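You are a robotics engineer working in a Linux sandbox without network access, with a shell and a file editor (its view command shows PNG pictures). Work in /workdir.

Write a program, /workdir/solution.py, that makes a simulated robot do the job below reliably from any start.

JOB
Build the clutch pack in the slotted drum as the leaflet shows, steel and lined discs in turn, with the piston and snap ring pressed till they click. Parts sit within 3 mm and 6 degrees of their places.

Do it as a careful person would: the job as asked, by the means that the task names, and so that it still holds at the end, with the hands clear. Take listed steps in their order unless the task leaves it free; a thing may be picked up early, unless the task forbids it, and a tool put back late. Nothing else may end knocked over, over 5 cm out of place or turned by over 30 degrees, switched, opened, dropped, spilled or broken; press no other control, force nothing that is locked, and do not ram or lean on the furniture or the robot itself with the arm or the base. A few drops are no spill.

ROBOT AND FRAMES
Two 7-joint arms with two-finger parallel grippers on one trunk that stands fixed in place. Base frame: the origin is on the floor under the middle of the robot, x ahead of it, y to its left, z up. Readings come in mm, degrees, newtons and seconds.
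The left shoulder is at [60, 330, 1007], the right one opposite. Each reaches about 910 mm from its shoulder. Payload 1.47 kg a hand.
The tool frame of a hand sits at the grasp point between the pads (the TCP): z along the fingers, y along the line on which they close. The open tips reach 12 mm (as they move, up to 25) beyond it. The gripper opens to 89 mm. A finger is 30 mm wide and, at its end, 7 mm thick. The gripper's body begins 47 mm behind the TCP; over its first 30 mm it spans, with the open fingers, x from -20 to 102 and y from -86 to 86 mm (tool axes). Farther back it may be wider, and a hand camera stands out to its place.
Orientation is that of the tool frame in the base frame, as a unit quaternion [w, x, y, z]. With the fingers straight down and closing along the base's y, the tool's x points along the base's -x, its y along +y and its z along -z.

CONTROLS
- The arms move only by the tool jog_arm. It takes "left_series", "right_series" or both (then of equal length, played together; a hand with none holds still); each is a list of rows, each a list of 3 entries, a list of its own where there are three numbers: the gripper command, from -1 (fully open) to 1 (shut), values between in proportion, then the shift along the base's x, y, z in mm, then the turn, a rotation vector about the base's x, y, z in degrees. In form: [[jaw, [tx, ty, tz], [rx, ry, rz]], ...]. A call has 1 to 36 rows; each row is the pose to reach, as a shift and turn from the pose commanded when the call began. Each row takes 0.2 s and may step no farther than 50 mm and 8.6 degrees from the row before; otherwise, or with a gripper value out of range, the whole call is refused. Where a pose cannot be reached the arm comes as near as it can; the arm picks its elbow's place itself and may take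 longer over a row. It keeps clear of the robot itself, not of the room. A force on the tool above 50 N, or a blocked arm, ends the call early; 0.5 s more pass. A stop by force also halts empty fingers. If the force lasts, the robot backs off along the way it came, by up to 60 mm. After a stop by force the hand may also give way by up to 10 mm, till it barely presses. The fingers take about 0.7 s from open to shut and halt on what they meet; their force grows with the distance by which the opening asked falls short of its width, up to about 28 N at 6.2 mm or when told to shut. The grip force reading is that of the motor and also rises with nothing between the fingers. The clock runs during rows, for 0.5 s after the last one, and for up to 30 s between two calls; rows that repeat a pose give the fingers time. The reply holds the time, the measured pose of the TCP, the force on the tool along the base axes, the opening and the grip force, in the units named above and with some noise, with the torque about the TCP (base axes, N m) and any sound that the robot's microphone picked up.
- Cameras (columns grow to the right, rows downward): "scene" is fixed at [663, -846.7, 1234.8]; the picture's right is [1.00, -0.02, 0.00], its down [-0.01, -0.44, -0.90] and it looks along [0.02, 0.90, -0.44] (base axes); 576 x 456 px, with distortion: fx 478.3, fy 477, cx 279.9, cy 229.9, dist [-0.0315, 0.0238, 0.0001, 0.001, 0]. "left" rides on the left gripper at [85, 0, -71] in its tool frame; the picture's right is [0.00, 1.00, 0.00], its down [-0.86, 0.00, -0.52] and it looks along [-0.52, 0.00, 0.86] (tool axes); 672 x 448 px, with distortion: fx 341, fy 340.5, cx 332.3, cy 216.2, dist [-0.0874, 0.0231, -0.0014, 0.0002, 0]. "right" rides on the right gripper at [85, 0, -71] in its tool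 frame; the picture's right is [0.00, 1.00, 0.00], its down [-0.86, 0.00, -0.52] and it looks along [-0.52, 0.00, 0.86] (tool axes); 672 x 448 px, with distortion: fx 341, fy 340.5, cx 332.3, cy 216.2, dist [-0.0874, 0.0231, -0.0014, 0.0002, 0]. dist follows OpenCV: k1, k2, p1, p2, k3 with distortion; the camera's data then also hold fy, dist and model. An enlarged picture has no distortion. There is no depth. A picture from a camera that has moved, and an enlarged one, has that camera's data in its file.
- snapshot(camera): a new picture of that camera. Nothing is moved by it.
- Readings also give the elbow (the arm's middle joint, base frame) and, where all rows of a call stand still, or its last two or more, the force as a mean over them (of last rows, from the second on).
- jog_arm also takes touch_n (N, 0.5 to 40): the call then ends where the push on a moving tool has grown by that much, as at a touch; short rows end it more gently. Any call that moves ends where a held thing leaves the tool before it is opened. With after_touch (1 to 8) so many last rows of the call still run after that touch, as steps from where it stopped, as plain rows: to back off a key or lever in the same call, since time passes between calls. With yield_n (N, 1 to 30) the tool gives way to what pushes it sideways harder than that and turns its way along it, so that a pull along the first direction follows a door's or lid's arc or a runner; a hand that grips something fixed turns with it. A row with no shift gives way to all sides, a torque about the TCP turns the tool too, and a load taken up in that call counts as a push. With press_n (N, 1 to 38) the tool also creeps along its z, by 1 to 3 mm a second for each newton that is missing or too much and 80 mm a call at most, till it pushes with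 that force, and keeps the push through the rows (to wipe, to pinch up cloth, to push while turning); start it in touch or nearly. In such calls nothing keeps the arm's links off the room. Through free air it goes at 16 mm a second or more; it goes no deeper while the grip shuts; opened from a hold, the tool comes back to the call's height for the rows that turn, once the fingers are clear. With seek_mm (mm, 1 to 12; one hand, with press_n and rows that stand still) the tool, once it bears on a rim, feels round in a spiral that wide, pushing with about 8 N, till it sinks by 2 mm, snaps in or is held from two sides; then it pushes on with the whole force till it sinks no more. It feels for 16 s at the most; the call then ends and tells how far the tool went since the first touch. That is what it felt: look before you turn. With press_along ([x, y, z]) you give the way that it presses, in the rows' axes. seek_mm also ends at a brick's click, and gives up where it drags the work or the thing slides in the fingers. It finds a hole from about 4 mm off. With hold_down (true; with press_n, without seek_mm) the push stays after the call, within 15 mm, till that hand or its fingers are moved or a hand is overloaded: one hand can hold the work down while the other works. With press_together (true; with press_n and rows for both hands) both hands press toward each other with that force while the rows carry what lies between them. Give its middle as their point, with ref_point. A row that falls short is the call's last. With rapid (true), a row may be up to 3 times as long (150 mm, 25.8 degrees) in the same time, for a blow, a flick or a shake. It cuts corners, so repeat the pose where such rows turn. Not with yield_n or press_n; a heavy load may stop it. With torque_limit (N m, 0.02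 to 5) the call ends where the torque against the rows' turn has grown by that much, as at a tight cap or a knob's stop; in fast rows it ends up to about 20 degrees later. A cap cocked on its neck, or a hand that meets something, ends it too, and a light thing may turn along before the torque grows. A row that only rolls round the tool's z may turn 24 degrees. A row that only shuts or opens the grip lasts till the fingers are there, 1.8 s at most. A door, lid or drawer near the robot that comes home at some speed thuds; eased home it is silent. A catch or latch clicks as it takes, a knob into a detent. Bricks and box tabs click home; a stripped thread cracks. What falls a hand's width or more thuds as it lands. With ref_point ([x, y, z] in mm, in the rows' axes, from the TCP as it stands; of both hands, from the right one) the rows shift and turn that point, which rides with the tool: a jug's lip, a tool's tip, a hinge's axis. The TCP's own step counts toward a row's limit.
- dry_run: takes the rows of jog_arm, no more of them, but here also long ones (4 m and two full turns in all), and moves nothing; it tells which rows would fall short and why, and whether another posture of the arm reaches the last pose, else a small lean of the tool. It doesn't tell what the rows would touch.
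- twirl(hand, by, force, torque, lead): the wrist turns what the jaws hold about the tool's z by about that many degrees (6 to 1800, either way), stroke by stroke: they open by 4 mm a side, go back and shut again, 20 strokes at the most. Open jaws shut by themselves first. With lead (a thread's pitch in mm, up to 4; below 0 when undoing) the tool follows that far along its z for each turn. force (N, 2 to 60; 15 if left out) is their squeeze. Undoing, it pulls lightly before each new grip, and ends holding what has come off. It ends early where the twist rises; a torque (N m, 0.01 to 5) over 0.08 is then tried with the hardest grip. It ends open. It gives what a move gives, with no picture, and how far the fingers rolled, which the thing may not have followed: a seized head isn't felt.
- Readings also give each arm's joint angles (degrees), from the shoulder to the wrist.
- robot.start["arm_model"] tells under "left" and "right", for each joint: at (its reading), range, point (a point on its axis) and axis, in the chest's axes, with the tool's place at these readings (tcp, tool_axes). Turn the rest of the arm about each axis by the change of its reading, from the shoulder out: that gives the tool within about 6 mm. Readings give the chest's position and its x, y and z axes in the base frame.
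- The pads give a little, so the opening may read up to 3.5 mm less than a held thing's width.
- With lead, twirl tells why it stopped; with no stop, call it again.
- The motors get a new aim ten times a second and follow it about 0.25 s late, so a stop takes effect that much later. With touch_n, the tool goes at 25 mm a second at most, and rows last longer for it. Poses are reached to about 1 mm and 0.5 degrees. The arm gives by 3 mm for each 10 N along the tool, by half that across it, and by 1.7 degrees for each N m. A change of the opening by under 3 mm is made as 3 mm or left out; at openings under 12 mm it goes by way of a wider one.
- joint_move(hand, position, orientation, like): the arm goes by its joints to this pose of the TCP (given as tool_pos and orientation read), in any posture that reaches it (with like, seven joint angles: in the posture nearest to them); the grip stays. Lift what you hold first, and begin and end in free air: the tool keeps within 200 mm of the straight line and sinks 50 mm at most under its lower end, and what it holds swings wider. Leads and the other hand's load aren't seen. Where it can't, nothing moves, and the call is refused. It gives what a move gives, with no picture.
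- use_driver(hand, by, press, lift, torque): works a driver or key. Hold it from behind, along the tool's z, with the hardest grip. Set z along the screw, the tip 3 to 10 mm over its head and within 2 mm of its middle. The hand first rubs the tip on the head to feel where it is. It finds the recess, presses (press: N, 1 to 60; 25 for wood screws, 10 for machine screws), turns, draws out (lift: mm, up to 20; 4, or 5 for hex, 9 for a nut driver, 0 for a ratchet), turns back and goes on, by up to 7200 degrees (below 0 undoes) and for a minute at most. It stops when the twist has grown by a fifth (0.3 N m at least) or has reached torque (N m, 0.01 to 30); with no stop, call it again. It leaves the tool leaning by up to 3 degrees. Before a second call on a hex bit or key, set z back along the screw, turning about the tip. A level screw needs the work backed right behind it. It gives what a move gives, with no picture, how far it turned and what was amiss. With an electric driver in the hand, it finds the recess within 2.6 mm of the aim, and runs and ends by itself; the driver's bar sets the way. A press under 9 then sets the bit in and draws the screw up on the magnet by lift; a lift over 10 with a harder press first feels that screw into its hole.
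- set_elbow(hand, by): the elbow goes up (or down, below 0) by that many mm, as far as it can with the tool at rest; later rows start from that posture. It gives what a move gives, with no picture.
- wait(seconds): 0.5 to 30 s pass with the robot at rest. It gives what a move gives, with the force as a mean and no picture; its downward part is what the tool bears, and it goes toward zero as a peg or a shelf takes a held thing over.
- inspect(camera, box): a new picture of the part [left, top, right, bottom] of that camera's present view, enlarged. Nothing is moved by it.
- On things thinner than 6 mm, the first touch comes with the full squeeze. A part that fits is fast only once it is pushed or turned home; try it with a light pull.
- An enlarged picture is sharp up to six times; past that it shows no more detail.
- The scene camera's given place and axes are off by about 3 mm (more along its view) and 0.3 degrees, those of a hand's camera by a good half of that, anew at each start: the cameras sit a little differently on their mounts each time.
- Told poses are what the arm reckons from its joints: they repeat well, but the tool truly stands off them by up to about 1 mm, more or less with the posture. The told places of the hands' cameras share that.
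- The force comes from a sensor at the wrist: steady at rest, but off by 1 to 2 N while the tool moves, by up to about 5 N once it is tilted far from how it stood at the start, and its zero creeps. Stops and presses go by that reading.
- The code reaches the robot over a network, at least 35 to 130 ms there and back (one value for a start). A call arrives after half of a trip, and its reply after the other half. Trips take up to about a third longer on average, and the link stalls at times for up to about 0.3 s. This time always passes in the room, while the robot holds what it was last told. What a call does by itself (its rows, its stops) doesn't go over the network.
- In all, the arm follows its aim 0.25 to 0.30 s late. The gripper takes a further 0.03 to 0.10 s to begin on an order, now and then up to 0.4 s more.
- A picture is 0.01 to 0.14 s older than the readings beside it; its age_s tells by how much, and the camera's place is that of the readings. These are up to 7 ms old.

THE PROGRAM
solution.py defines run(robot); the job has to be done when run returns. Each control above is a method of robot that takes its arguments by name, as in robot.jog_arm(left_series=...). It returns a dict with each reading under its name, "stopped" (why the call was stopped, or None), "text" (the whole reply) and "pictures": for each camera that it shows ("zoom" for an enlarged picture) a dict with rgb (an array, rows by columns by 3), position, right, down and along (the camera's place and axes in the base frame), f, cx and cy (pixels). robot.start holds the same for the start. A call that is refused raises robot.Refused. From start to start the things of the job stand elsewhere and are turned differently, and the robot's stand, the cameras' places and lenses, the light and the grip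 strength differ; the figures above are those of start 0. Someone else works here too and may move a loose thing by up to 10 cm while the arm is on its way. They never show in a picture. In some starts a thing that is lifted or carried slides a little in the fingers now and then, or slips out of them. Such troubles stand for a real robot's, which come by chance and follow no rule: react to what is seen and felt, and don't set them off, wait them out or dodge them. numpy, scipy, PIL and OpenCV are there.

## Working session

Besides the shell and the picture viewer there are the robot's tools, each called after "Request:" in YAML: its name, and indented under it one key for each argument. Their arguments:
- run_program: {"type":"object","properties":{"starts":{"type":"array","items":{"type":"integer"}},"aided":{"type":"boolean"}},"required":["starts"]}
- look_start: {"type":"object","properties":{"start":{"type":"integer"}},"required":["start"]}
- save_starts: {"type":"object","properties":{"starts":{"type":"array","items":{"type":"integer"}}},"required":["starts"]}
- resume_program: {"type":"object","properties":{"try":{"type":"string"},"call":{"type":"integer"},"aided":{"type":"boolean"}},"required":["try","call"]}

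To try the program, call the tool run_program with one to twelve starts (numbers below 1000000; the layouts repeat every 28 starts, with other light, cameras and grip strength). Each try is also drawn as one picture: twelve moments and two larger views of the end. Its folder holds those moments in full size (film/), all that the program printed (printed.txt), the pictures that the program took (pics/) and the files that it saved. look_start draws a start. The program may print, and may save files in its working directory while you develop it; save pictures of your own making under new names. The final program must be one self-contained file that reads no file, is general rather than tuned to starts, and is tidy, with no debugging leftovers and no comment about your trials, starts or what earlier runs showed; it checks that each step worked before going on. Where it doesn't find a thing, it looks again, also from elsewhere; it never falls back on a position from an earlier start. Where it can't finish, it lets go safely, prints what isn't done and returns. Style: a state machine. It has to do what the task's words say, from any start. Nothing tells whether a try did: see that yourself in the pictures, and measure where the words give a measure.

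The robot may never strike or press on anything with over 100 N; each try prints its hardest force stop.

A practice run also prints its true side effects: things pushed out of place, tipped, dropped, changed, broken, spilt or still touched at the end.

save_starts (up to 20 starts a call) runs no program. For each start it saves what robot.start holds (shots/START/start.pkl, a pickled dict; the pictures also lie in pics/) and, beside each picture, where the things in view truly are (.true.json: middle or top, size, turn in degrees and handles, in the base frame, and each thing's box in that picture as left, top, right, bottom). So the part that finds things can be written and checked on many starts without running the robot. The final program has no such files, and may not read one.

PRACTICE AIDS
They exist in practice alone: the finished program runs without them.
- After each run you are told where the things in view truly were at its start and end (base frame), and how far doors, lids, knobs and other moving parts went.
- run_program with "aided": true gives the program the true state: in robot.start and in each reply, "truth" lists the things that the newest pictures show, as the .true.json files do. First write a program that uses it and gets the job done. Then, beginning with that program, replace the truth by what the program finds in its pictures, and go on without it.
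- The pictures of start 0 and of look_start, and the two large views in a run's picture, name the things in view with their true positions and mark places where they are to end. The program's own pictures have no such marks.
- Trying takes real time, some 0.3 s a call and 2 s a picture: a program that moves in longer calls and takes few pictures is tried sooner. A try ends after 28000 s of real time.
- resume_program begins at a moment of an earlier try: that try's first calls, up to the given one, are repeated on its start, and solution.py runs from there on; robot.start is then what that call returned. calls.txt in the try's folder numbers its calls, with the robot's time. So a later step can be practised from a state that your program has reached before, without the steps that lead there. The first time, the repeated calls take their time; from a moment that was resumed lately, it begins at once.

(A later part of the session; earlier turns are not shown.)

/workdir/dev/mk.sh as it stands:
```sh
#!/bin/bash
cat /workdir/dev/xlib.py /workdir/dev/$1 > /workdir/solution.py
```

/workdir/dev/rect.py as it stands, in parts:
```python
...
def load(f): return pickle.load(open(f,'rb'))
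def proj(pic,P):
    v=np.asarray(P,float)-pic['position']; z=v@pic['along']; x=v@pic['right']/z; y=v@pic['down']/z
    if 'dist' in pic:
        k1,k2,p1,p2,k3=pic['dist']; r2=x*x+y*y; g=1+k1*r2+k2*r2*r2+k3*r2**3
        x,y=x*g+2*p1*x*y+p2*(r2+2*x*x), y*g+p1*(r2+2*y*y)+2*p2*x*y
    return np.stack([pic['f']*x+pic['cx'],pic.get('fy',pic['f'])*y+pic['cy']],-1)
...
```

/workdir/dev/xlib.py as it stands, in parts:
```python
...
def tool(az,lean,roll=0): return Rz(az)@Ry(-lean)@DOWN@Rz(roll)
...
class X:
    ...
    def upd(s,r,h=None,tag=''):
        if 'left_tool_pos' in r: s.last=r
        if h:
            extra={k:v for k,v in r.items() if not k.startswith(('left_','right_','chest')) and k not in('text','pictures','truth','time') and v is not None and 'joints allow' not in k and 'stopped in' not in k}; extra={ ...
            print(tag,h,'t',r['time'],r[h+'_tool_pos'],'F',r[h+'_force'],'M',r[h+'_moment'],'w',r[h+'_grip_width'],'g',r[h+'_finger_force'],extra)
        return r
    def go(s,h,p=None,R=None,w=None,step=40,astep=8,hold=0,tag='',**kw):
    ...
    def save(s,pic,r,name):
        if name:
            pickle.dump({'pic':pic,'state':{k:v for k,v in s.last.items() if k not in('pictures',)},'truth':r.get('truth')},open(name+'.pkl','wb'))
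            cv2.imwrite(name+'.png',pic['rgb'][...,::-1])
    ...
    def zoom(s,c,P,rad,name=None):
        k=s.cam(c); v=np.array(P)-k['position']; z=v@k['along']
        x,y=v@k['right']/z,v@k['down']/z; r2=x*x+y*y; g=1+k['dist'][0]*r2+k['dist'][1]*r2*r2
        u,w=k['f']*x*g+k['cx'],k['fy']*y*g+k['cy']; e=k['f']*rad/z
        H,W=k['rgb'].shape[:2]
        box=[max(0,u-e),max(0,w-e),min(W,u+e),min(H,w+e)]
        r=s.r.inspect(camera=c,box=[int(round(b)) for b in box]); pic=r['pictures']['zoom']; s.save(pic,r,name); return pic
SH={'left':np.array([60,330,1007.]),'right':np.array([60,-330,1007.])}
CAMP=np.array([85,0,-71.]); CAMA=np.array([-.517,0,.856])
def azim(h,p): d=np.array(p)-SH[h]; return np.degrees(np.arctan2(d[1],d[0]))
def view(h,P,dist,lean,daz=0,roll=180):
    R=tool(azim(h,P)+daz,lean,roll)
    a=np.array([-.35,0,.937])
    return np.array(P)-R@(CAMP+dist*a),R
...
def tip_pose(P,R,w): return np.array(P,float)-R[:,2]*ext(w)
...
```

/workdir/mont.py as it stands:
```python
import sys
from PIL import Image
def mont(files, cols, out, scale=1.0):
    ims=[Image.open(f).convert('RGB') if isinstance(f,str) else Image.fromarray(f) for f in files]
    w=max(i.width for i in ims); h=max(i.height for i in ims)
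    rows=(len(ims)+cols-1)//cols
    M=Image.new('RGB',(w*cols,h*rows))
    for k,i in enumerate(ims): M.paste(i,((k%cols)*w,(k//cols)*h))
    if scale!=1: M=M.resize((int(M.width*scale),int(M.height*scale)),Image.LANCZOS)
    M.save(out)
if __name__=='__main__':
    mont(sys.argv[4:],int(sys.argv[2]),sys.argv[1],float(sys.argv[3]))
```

```bash
cd /workdir; P=$(ls -d runs/* | tail -1); cut -c1-130 $P/printed.txt | sed 's/M \[[^]]*\]//';  python3 mont.py tmp/a.png 3 0.8 $P/in{36,44,48,54,60,70}.png
```

```text
 left t 2.4 [398.6, 235.5, 1069.8] F [0.2, 0.1, -0.1]  w 89.0 g 0.0 {}
 left t 4.8 [398.6, 235.4, 1069.6] F [0.2, 0.0, -0.1]  w 89.0 g 0.1 {}
[49.3, -28.4, -25.8, 123.9, -12.6, 82.2, -16.8]
 left t 7.4 [619.9, 330.4, 817.2] F [0.2, 0.2, 0.0]  w 25.0 g 0.1 {}
 left t 9.1 [619.8, 329.5, 783.5] F [0.0, 0.1, 0.1]  w 30.1 g 0.1 {}
grip left t 11.0 [619.7, 329.5, 783.6] F [0.1, 0.2, 0.0]  w 35.8 g 0.1 {}
grip left t 13.1 [619.7, 329.5, 783.6] F [0.1, 0.2, 0.1]  w 40.0 g 0.1 {}
lift left t 15.0 [619.5, 329.6, 793.3] F [0.0, 0.0, 0.0]  w 40.0 g 0.1 {}
[([620.0, 330.0, 763.0], -54.0, 0, [762.0, 764.0])]
down left t 16.8 [619.3, 329.5, 783.2] F [0.1, 0.0, 0.2]  w 39.7 g 0.1 {}
push left t 18.4 [619.6, 329.7, 782.4] F [0.1, 0.1, 0.1]  w 39.7 g 0.0 {}
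push left t 20.0 [619.5, 329.3, 780.7] F [0.1, 0.2, 0.6]  w 39.7 g 0.0 {}
push left t 21.7 [619.6, 329.4, 780.7] F [-0.4, 0.2, 2.5]  w 40.0 g 0.0 {}
lift left t 23.3 [620.3, 329.5, 792.9] F [0.1, 0.0, -0.1]  w 40.0 g 0.0 {}
[([620.0, 330.0, 763.0], -54.0, 0, [762.0, 764.0])]
down left t 25.1 [619.9, 329.4, 783.4] F [-0.1, 0.0, 0.2]  w 39.7 g 0.0 {}
grip left t 27.0 [620.0, 329.4, 783.5] F [0.0, 0.0, 0.1]  w 29.4 g 0.0 {}
 left t 28.3 [620.2, 330.4, 782.2] F [0.1, 0.1, 0.2]  w 29.4 g 0.1 {}
grip left t 30.2 [620.2, 330.4, 782.1] F [0.1, 0.1, -0.5]  w 43.2 g 0.2 {}
lift left t 32.2 [620.0, 330.4, 792.3] F [0.1, -0.1, -0.6]  w 43.2 g 0.0 {}
[([620.0, 331.0, 774.0], -54.0, 0, [772.0, 775.0])]
down left t 33.9 [620.0, 330.3, 782.8] F [0.0, 0.0, -0.6]  w 43.2 g 0.1 {}
push left t 35.6 [619.9, 330.6, 781.6] F [0.0, 0.0, -0.5]  w 43.2 g 0.0 {}
push left t 37.2 [620.1, 330.6, 781.3] F [0.6, 0.0, 1.8]  w 43.2 g 0.2 {}
push left t 38.9 [620.2, 330.4, 780.4] F [-0.1, 0.2, 2.8]  w 43.2 g 0.2 {}
lift left t 40.5 [619.8, 329.7, 792.5] F [0.1, 0.0, -0.6]  w 43.2 g 0.1 {}
[([620.0, 330.0, 775.0], -54.0, 0, [774.0, 776.0])]
down left t 42.3 [619.8, 330.0, 782.7] F [0.0, 0.1, -0.6]  w 43.2 g 0.1 {}
grip left t 44.1 [619.8, 330.0, 782.7] F [0.1, 0.1, -0.1]  w 30.1 g 0.1 {}
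 left t 45.4 [619.8, 330.0, 782.7] F [0.2, 0.0, -0.1]  w 30.1 g 0.1 {}
grip left t 47.2 [619.8, 330.0, 782.5] F [0.1, 0.0, -0.7]  w 47.7 g 0.1 {}
lift left t 49.1 [619.9, 330.1, 792.4] F [0.2, 0.1, -0.8]  w 47.7 g 0.0 {}
[([620.0, 330.0, 774.0], -54.0, 0, [773.0, 776.0])]
down left t 50.9 [620.2, 329.9, 782.2] F [0.1, -0.3, -0.6]  w 47.7 g 0.0 {}
push left t 52.5 [620.3, 330.1, 781.2] F [0.1, -0.2, -0.7]  w 47.7 g 0.0 {}
push left t 54.2 [620.4, 330.1, 780.7] F [0.4, -0.3, 1.2]  w 48.0 g 0.1 {}
push left t 55.8 [620.5, 330.0, 779.7] F [-0.4, -0.2, 3.0]  w 48.0 g 0.0 {}
lift left t 57.5 [620.1, 330.0, 792.9] F [0.1, -0.3, -0.6]  w 47.7 g 0.0 {}
[([620.0, 330.0, 776.0], -53.0, 0, [775.0, 777.0])]
down left t 59.3 [620.1, 330.3, 782.6] F [0.1, 0.0, -0.7]  w 47.7 g 0.1 {}
grip left t 61.1 [620.1, 330.3, 782.5] F [0.1, -0.1, -0.1]  w 29.4 g 0.0 {}
 left t 62.4 [620.1, 330.0, 783.6] F [0.2, 0.1, 0.0]  w 29.4 g 0.0 {}
grip left t 64.2 [620.1, 330.0, 783.4] F [-0.1, 0.1, -0.7]  w 54.4 g 0.0 {}
lift left t 66.1 [620.3, 330.2, 793.5] F [0.0, -0.1, -0.6]  w 54.4 g 0.1 {}
[([620.0, 330.0, 775.0], -54.0, 0, [774.0, 777.0])]
down left t 67.9 [619.9, 330.2, 783.2] F [0.1, -0.1, -0.7]  w 54.4 g 0.0 {}
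push left t 69.5 [620.1, 330.2, 782.0] F [0.1, -0.1, -0.8]  w 54.4 g 0.1 {}
push left t 71.2 [619.8, 330.1, 781.1] F [0.2, 0.1, -0.2]  w 54.4 g 0.1 {}
push left t 72.8 [619.9, 330.1, 780.9] F [0.0, 0.0, 2.2]  w 54.7 g 0.0 {}
lift left t 74.5 [620.3, 330.0, 792.9] F [0.1, -0.1, -0.6]  w 54.4 g 0.0 {}
[([620.0, 330.0, 775.0], -53.0, 0, [774.0, 776.0])]
down left t 76.3 [620.5, 330.1, 783.2] F [0.1, 0.0, -0.7]  w 54.4 g 0.1 {}
grip left t 78.3 [620.5, 330.2, 783.2] F [0.1, -0.1, -0.1]  w 29.4 g 0.0 {}
 left t 79.5 [619.3, 330.1, 783.0] F [0.1, 0.0, 0.0]  w 29.4 g 0.1 {}
grip left t 81.6 [619.5, 328.8, 783.0] F [0.1, 0.0, -0.6]  w 61.1 g 0.1 {}
lift left t 83.5 [619.4, 329.4, 792.9] F [0.2, 0.1, -0.7]  w 61.1 g 0.1 {}
[([620.0, 330.0, 778.0], -53.0, 2, [775.0, 781.0])]
down left t 85.3 [619.5, 329.8, 782.9] F [0.1, 0.0, -0.7]  w 61.1 g 0.1 {}
push left t 87.0 [619.4, 329.7, 781.8] F [0.0, 0.1, -0.6]  w 61.1 g 0.0 {}
push left t 88.6 [619.4, 329.9, 780.3] F [0.2, -0.1, -0.7]  w 61.1 g 0.1 {}
push left t 90.2 [619.5, 329.7, 779.2] F [0.1, 0.1, -0.7]  w 61.1 g 0.0 {}
lift left t 91.9 [619.4, 329.8, 792.2] F [0.0, 0.0, -0.8]  w 61.1 g 0.0 {}
[([620.0, 330.0, 777.0], -53.0, 2, [774.0, 781.0])]
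down left t 93.7 [619.3, 329.7, 782.9] F [0.1, 0.0, -0.5]  w 61.1 g 0.1 {}
grip left t 95.7 [619.4, 329.7, 782.9] F [0.1, -0.1, 0.0]  w 29.4 g 0.0 {}
 left t 96.9 [619.3, 329.7, 782.9] F [0.1, 0.0, 0.0]  w 29.4 g 0.1 {}
grip left t 99.0 [620.5, 329.5, 782.6] F [0.1, 0.0, -0.6]  w 71.7 g 0.0 {}
lift left t 100.9 [620.0, 329.7, 792.9] F [0.3, -0.1, -0.8]  w 71.7 g 0.1 {}
[([620.0, 330.0, 782.0], -52.0, 3, [777.0, 787.0])]
down left t 102.7 [620.1, 329.6, 782.6] F [0.1, 0.0, -0.7]  w 71.0 g 0.1 {}
push left t 104.3 [620.1, 329.6, 781.6] F [0.1, 0.0, -0.6]  w 71.0 g 0.0 {}
push left t 106.0 [620.0, 329.7, 780.5] F [0.1, 0.0, -0.6]  w 71.0 g 0.0 {}
push left t 107.6 [619.9, 329.7, 778.7] F [0.0, -0.1, -0.5]  w 71.0 g 0.1 {}
lift left t 109.3 [620.0, 329.7, 792.6] F [0.0, -0.2, -0.9]  w 71.0 g 0.0 {}
[([620.0, 330.0, 782.0], -52.0, 3, [777.0, 787.0])]
down left t 111.0 [620.1, 329.8, 782.7] F [0.1, -0.2, -0.6]  w 71.0 g 0.1 {}
grip left t 113.3 [620.2, 329.8, 782.7] F [0.1, -0.2, 0.1]  w 29.4 g 0.1 {}
 left t 114.5 [620.2, 329.8, 782.7] F [0.1, -0.4, 0.1]  w 29.4 g 0.0 {}
```

View /workdir/tmp/a.png

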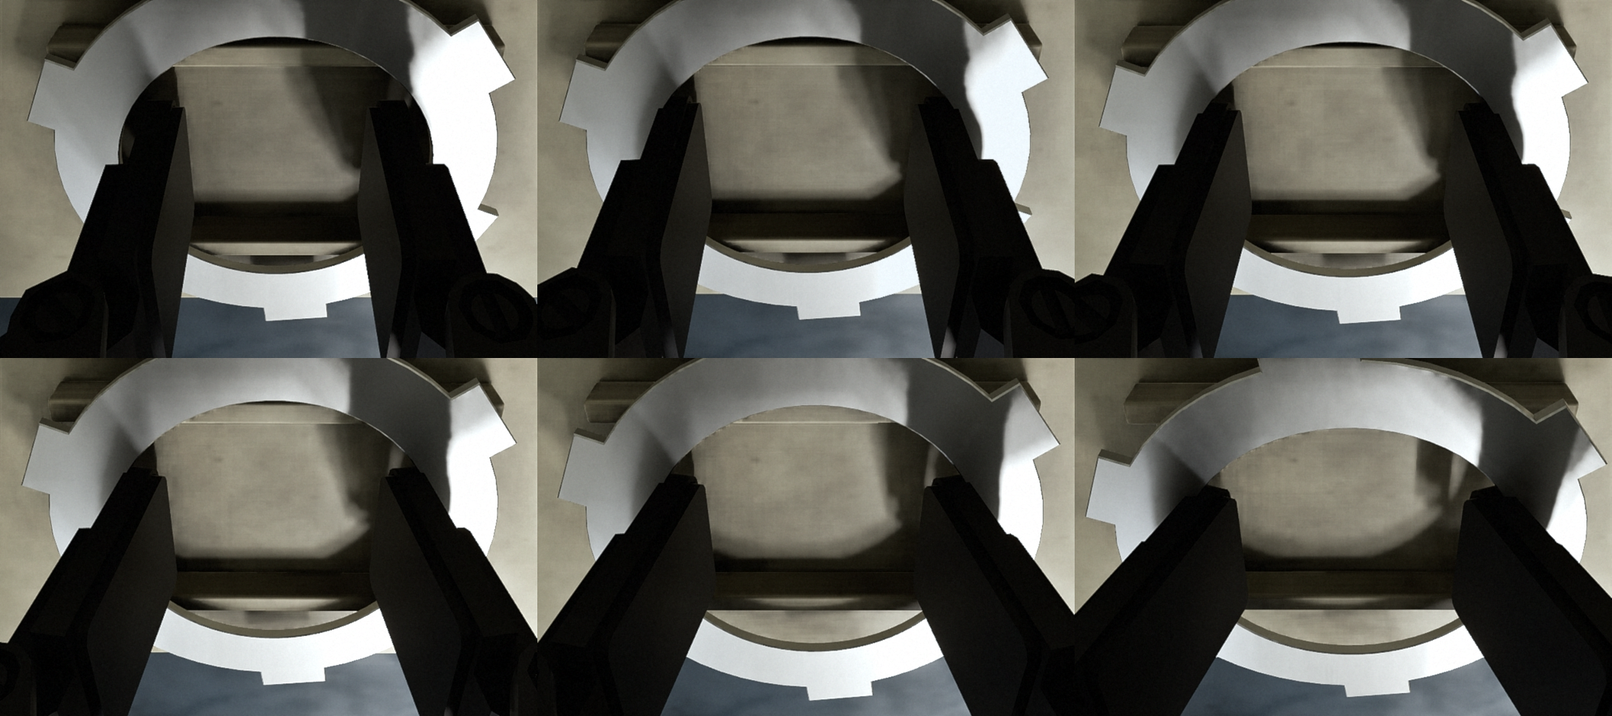

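```bash
cd /workdir; cat > dev/meas.py <<'EOF'
import sys; sys.path.insert(0,'/workdir/dev'); sys.path.insert(0,'/workdir')
from rect import *; from mont import mont
from scipy.spatial.transform import Rotation as Rot
from scipy.optimize import least_squares
def logim(pic,s=0.8): return cv2.GaussianBlur(np.log(pic['rgb'].astype(np.float32)+12),(0,0),s)
def circle(c,R,r,z,n=180):
    a=np.linspace(0,2*np.pi,n,endpoint=False)
    return c+np.stack([r*np.cos(a),r*np.sin(a),z+0*a],-1)@R.T, np.stack([np.cos(a),np.sin(a),0*a],-1)@R.T
def rz_map(pics,c,R,rs,zs):
    out=[]
    for p in pics:
        L=logim(p); S=np.zeros((len(zs),len(rs)))
        a=np.linspace(0,2*np.pi,240,endpoint=False)
        for i,z in enumerate(zs):
            rr=rs[:,None]
            P=c+np.stack([rr*np.cos(a),rr*np.sin(a),z+0*rr*a],-1)@R.T
            uv=proj(p,P).astype(np.float32); v=cv2.remap(L,uv[...,0],uv[...,1],cv2.INTER_LINEAR,borderMode=cv2.BORDER_REPLICATE)
            g=np.linalg.norm(np.gradient(v,axis=0),axis=2)/(rs[1]-rs[0]); S[i]=(g/(g+0.3)).mean(1)
        out.append(S)
    return np.array(out)
def fit_circles(pics,c,R,circs,tilt=True,free=(),its=(8,5,3,2,2)):
    c=np.array(c,float); circs=[list(k) for k in circs]; Ls=[logim(p) for p in pics]
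    for K in its:
        obs=[]
        for p,L in zip(pics,Ls):
            for j,(r,z) in enumerate(circs):
                P,N=circle(c,R,r,z); uv=proj(p,P); t=np.roll(uv,-1,0)-np.roll(uv,1,0); t/=np.linalg.norm(t,axis=1)[:,None]; n=np.stack([t[:,1],-t[:,0]],-1)
                o=np.arange(-K,K+.01,.25); q=(uv[:,None]+n[:,None]*o[None,:,None]).astype(np.float32)
                v=cv2.remap(L,q[...,0],q[...,1],cv2.INTER_CUBIC); g=np.linalg.norm(v[:,4:]-v[:,:-4],axis=2); k=g.argmax(1); gm=g.max(1)
                obs.append((p,j,uv+n*o[2:-2][k][:,None],n,np.minimum(gm/0.08,1)*(k>0)*(k<g.shape[1]-1)))
        def un(x):
            cc=[list(k) for k in circs]
            for i,(j,m) in enumerate(free): cc[j][m]+=x[5+i]
            return c+x[:3],Rot.from_rotvec([x[3]/40*tilt,x[4]/40*tilt,0]).as_matrix()@R,cc
        def res(x):
            c2,R2,cc=un(x)
            return np.concatenate([w*((proj(p,circle(c2,R2,*cc[j])[0])-e)*n).sum(1) for p,j,e,n,w in obs]+[x*1e-2])
        s=least_squares(res,np.zeros(5+len(free)),loss='cauchy',f_scale=K/5); c,R,circs=un(s.x)
    return c,R,circs,np.median(np.abs(s.fun))
def peaks(S,rs,zs,n=14):
    from scipy.ndimage import maximum_filter
    m=(S==maximum_filter(S,size=(9,7))); i,j=np.nonzero(m); o=np.argsort(-S[i,j])[:n]
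    return [(round(rs[j[k]],2),round(zs[i[k]],2),round(float(S[i[k],j[k]]),2)) for k in o]
EOF
python3 - <<'EOF'
import sys; sys.path.insert(0,'dev')
from meas import *
np.set_printoptions(precision=2,suppress=True)
P='runs/006_start0/'
L=lambda n:[load(P+n+f'{i}.pkl')['pic'] for i in (0,1)]
I=np.eye(3)
for n,c,cs,rmax,zr in [('steel',[620,330,764],[(31.5,0),(44.3,0)],52,(-5,2)),('back',[598,470,766],[(31.5,0),(44.3,0)],52,(-7,2)),('lined',[755.7,-230,764],[(32,0),(43.5,0)],46,(-5,2)),('spring',[590.5,77,771],[(17.5,0),(29.5,0)],33,(-12,2)),('race',[589.3,7.5,766],[(9.3,0),(17,0)],20,(-6,2)),('drum',[744.5,50,822],[(3.8,0),(6.7,0)],52,(-50,8)),('piston',[712,430,778],[(37.5,0),(44.5,0)],47,(-20,2)),('hub',[680,-331,792],[(9,0),(11,0)],32,(-35,2)),('snap',[620,-360,768],[(38,0),(44.5,0)],47,(-5,2))]:
    pics=L(n); best=None
    starts=[(I,0,0)] if n not in('piston','hub','snap') else [(Rot.from_rotvec([.15*np.cos(a),.15*np.sin(a),0]).as_matrix(),0,0) for a in np.arange(6)*1.047]
    for R0,_,_ in starts:
        r=fit_circles(pics,c,R0,cs,tilt=n not in('drum','race'),its=(25,16,10,6,4,3) if len(starts)>1 or n=='drum' else (8,5,3,2))
        if best is None or r[3]<best[3]: best=r
    c,R,cs,e=fit_circles(pics,best[0],best[1],cs,tilt=n not in('drum','race'),free=[(0,0),(1,0)],its=(3,2,2))
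    print(n,c,R[:,2],np.degrees(np.arccos(R[2,2])).round(1),np.array(cs)[:,0],round(e,2))
    rs=np.arange(2,rmax,.1); zs=np.arange(zr[0],zr[1],.25)
    S=rz_map(pics,c,R,rs,zs).mean(0); print('   ',[tuple(map(float,p)) for p in peaks(S,rs,zs,16 if n in('drum','piston','hub') else 6)])
EOF
```

```text
steel [619.7  330.17 764.05] [ 0.01 -0.    1.  ] 0.7 [31.46 44.3 ] 0.26
    [(31.6, -0.25, 0.86), (44.4, -0.25, 0.53), (29.2, -2.75, 0.48), (24.5, -2.5, 0.36), (23.9, -1.75, 0.36), (49.2, 0.0, 0.36)]
back [598.31 470.79 766.77] [0.   0.01 1.  ] 0.5 [31.57 44.21] 0.26
    [(31.6, 0.0, 0.84), (32.3, -5.5, 0.7), (31.2, -2.75, 0.65), (44.2, 0.0, 0.63), (2.7, -5.0, 0.54), (45.6, -6.25, 0.48)]
lined [ 755.8  -230.56  763.54] [-0.  0.  1.] 0.1 [32.43 43.36] 0.25
    [(32.4, 0.0, 0.87), (43.3, 0.25, 0.84), (30.6, -0.75, 0.54), (31.3, -5.0, 0.53), (26.8, -0.25, 0.5), (29.9, -3.5, 0.4)]
spring [590.42  76.79 770.56] [-0.    0.01  1.  ] 0.6 [17.61 29.63] 0.22
    [(29.6, 0.0, 0.91), (18.1, 0.0, 0.84), (18.1, -9.0, 0.72), (30.4, -5.25, 0.69), (18.7, -10.0, 0.68), (16.3, -4.75, 0.52)]
race [589.42   7.67 766.71] [0. 0. 1.] 0.0 [ 9.32 16.93] 0.23
    [(15.5, 0.0, 0.87), (10.8, 0.75, 0.87), (9.3, 0.0, 0.86), (9.4, -3.0, 0.85), (17.1, -2.75, 0.8), (16.7, 0.5, 0.79)]
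drum [744.7   49.53 818.34] [0. 0. 1.] 0.0 [4.06 7.51] 0.12
    [(3.9, 6.75, 0.88), (12.0, -40.25, 0.72), (11.2, -24.25, 0.71), (11.3, -28.0, 0.71), (12.1, -25.5, 0.7), (9.1, 4.0, 0.7), (7.3, 7.0, 0.69), (10.8, -19.5, 0.67), (4.0, -0.25, 0.67), (4.2, -6.75, 0.66), (12.7, -37.0, 0.66), (12.4, -32.0, 0.65), (11.7, -33.25, 0.65), (4.1, -3.0, 0.63), (7.4, 0.25, 0.62), (9.6, -4.75, 0.6)]
piston [711.65 430.26 777.91] [-0.17  0.    0.99] 9.7 [37.66 44.37] 0.12
    [(12.2, -2.75, 0.86), (44.5, -0.5, 0.76), (11.9, -14.75, 0.71), (16.0, -3.5, 0.69), (37.9, 1.5, 0.64), (17.4, -7.5, 0.59), (16.1, -0.5, 0.59), (11.2, -8.75, 0.57), (17.3, -10.5, 0.51), (37.0, -12.0, 0.46), (10.2, -3.75, 0.44), (2.0, -17.25, 0.43), (3.2, -12.0, 0.43), (3.5, -9.75, 0.42), (6.5, 1.75, 0.42), (2.9, -10.25, 0.42)]
hub [ 680.83 -328.18  790.53] [0.09 0.52 0.85] 32.1 [ 9.01 11.15] 0.04
    [(9.0, -2.5, 0.68), (9.3, 1.75, 0.66), (11.2, 0.25, 0.61), (11.0, -3.5, 0.6), (2.0, -13.25, 0.6), (2.7, -12.25, 0.59), (4.9, -9.5, 0.56), (5.5, -7.75, 0.55), (3.9, -11.0, 0.55), (2.9, -14.75, 0.55), (2.5, -8.0, 0.54), (2.2, -16.25, 0.53), (2.3, -9.75, 0.53), (3.9, 1.75, 0.51), (17.2, -8.5, 0.49), (2.0, 0.5, 0.48)]
snap [ 618.24 -360.33  769.64] [-0.17  0.04  0.98] 10.2 [37.9  44.39] 0.07
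    [(37.7, 1.0, 0.54), (43.8, 1.75, 0.52), (38.7, -2.5, 0.5), (34.9, -5.0, 0.27), (36.0, -2.5, 0.26), (36.4, -2.0, 0.26)]
```

```bash
cd /workdir; cat >> dev/meas.py <<'EOF'
import json
def loadpng(f):
    p=json.load(open(f+'.json')); p={k:(np.array(v) if isinstance(v,list) else v) for k,v in p.items()}; p['rgb']=cv2.imread(f+'.png')[...,::-1].copy(); return p
def section(pic,c,R,hw,z0,z1,s=8,gain=1.6,grid=5):
    c=np.array(c,float); ax=R[:,2]; v=pic['position']-c; e=np.cross(ax,v); e/=np.linalg.norm(e)
    a=np.arange(-hw,hw,1/s); z=np.arange(z1,z0,-1/s); A,Z=np.meshgrid(a,z)
    uv=proj(pic,c+A[...,None]*e+Z[...,None]*ax).astype(np.float32); im=cv2.remap(pic['rgb'],uv[...,0],uv[...,1],cv2.INTER_CUBIC)
    im=np.clip(255*(im/255.)**(1/gain),0,255).astype(np.uint8)
    for k in np.arange(np.ceil(z0/grid)*grid,z1,grid):
        i=int((z1-k)*s); im[min(i,len(im)-1),::4]=(255,0,0) if k%10==0 else (0,255,255); cv2.putText(im,str(int(k)),(0,i-2),0,.4,(255,255,0))
    for k in np.arange(-(hw//10)*10,hw,10): im[::4,int((k+hw)*s)]=(0,255,255)
    return im
EOF
python3 - <<'EOF'
import sys; sys.path.insert(0,'dev')
from meas import *
np.set_printoptions(precision=2,suppress=True)
P='runs/006_start0/'; L=lambda n:load(P+n+'.pkl')['pic']
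Z=lambda i:loadpng(f'runs/002_start0/pics/{i:03d}_zoom')
I=np.eye(3)
Rp=Rot.from_rotvec([0,-.16,0]).as_matrix()
pics=[L('hub0'),L('hub1')]
print(hit(pics[0],340,207,792),hit(pics[1],336,224,792))
mont([section(L('drum1'),[744.7,49.5,0],I,54,760,845,7),section(Z(7),[745,50,0],I,54,760,845,7),section(Z(9),[591,77,0],I,34,750,795,11),section(Z(10),[677,-329,0],I,40,750,810,9)],2,'tmp/a.png')
EOF
```

```text
[ 680.98 -328.59  792.  ] [ 685.02 -327.98  792.  ]
```

View /workdir/tmp/a.png

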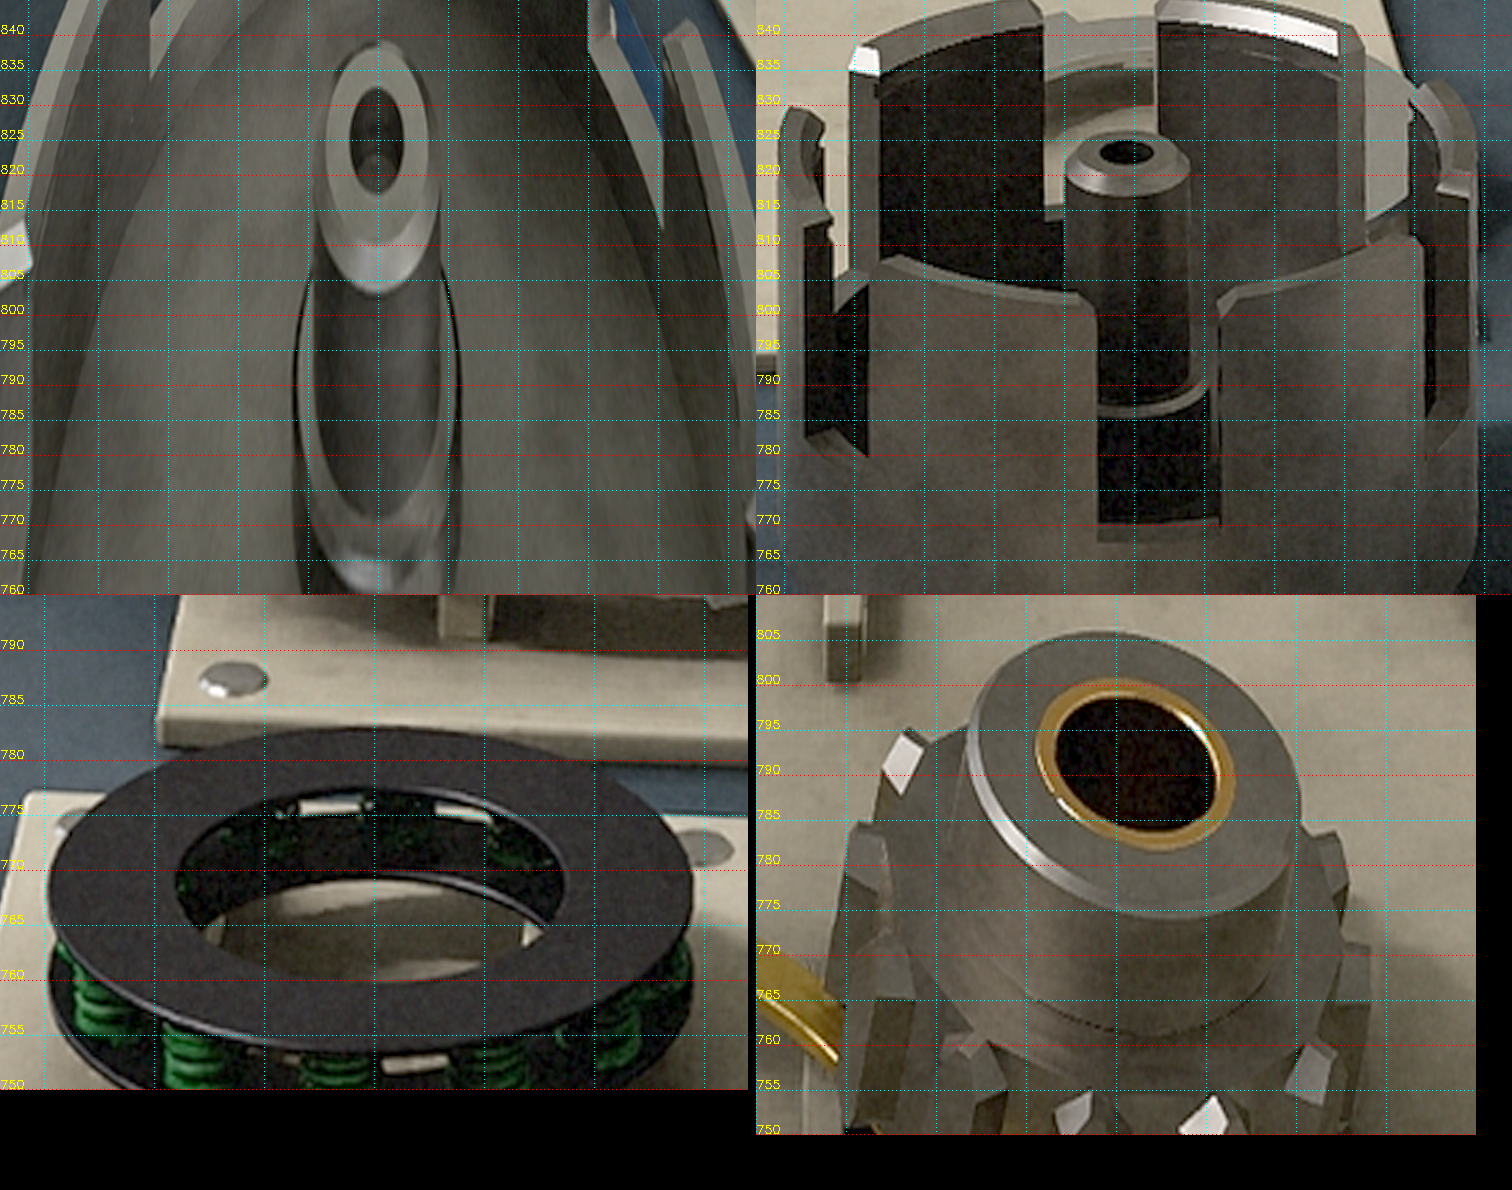

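```bash
cd /workdir; cat > dev/e5.py <<'EOF'
import time
def Rq(R):
    q=Rot.from_matrix(R).as_quat(); return [q[3],q[0],q[1],q[2]]
def run(robot):
    t0=time.time()
    x=X(robot); T={}
    def note(r):
        for t in r.get('truth') or []: T[(t['name'],tuple(t['centre']))]=t
    note(robot.start)
    pickle.dump(robot.start,open('start.pkl','wb'))
    for h,sg in(('left',1),('right',-1)):
        R=tool(0,25,180); cam=np.array([670,sg*510,1170.])
        r=robot.joint_move(hand=h,position=(cam-R@CAMP).tolist(),orientation=Rq(R),like=[0,0,0,100,0,70,0]); x.upd(r,h); print(r[h+'_joint angles'])
    for h,sg in(('left',1),('right',-1)):
        for i,y in enumerate((510,290,70)):
            R=tool(0,25,180); cam=np.array([670,sg*y,1170.])
            x.go(h,cam-R@CAMP,R,hold=1)
            r=robot.inspect(camera=h,box=[126,0,546,280]); x.save(r['pictures']['zoom'],r,f'sv_{h}{i}'); note(r)
            if i==1:
                r=robot.inspect(camera=h,box=[140,220,530,448]); x.save(r['pictures']['zoom'],r,f'fing_{h}')
        x.go(h,[450,sg*400,1050],tool(0,15,180))
    drum=[t for t in T.values() if 'drum' in t['name']]
    dy=drum[0]['centre'][1] if drum else [t for t in T.values() if 'race' in t['name']][0]['centre'][1]+42
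    pickle.dump(list(T.values()),open('truth.pkl','wb'))
    print(len(T),dy)
    for h,sg in(('left',1),('right',-1)):
        seen={}
        items=[t for t in T.values() if (t['centre'][1]-dy)*sg>0 and 'drum' not in t['name']]
        items.sort(key=lambda t:-t['tilt'])
        for k,t in enumerate(items):
            kind=t['name'].split()[-2 if 'disc' in t['name'] or 'pack' in t['name'] or 'ring' in t['name'] else -1]
            seen[kind]=seen.get(kind,0)+1
            if seen[kind]>2: continue
            P=np.array(t['centre'])+[0,0,t['size'][2]/2]; rad=t['size'][0]/2+14
            x.go(h,*view(h,P,230,22),w=89,hold=1); x.zoom(h,P,rad,f'{kind}{seen[kind]}_a')
            R=tool(azim(h,P),15 if P[0]<800 else 30,180)
            x.go(h,tip_pose(P+[0,0,50],R,40),R,w=40,hold=1); x.zoom(h,P,rad,f'{kind}{seen[kind]}_b')
        P=np.array([745,dy,822.])
        lean=max(22,12+(np.linalg.norm((P-SH[h])[:2])-760)*0.24)
        x.go(h,*view(h,P,200,lean+5),w=89,hold=1); x.zoom(h,P,66,f'drum{h}_a')
        R=tool(azim(h,P),lean-5,180)
        x.go(h,tip_pose(P+[0,0,30],R,40),R,w=40,hold=1); x.zoom(h,P,66,f'drum{h}_b')
        x.go(h,[450,sg*400,1050],tool(0,15,180))
    print(time.time()-t0)
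EOF
dev/mk.sh e5.py
```

```text
(no output)
```

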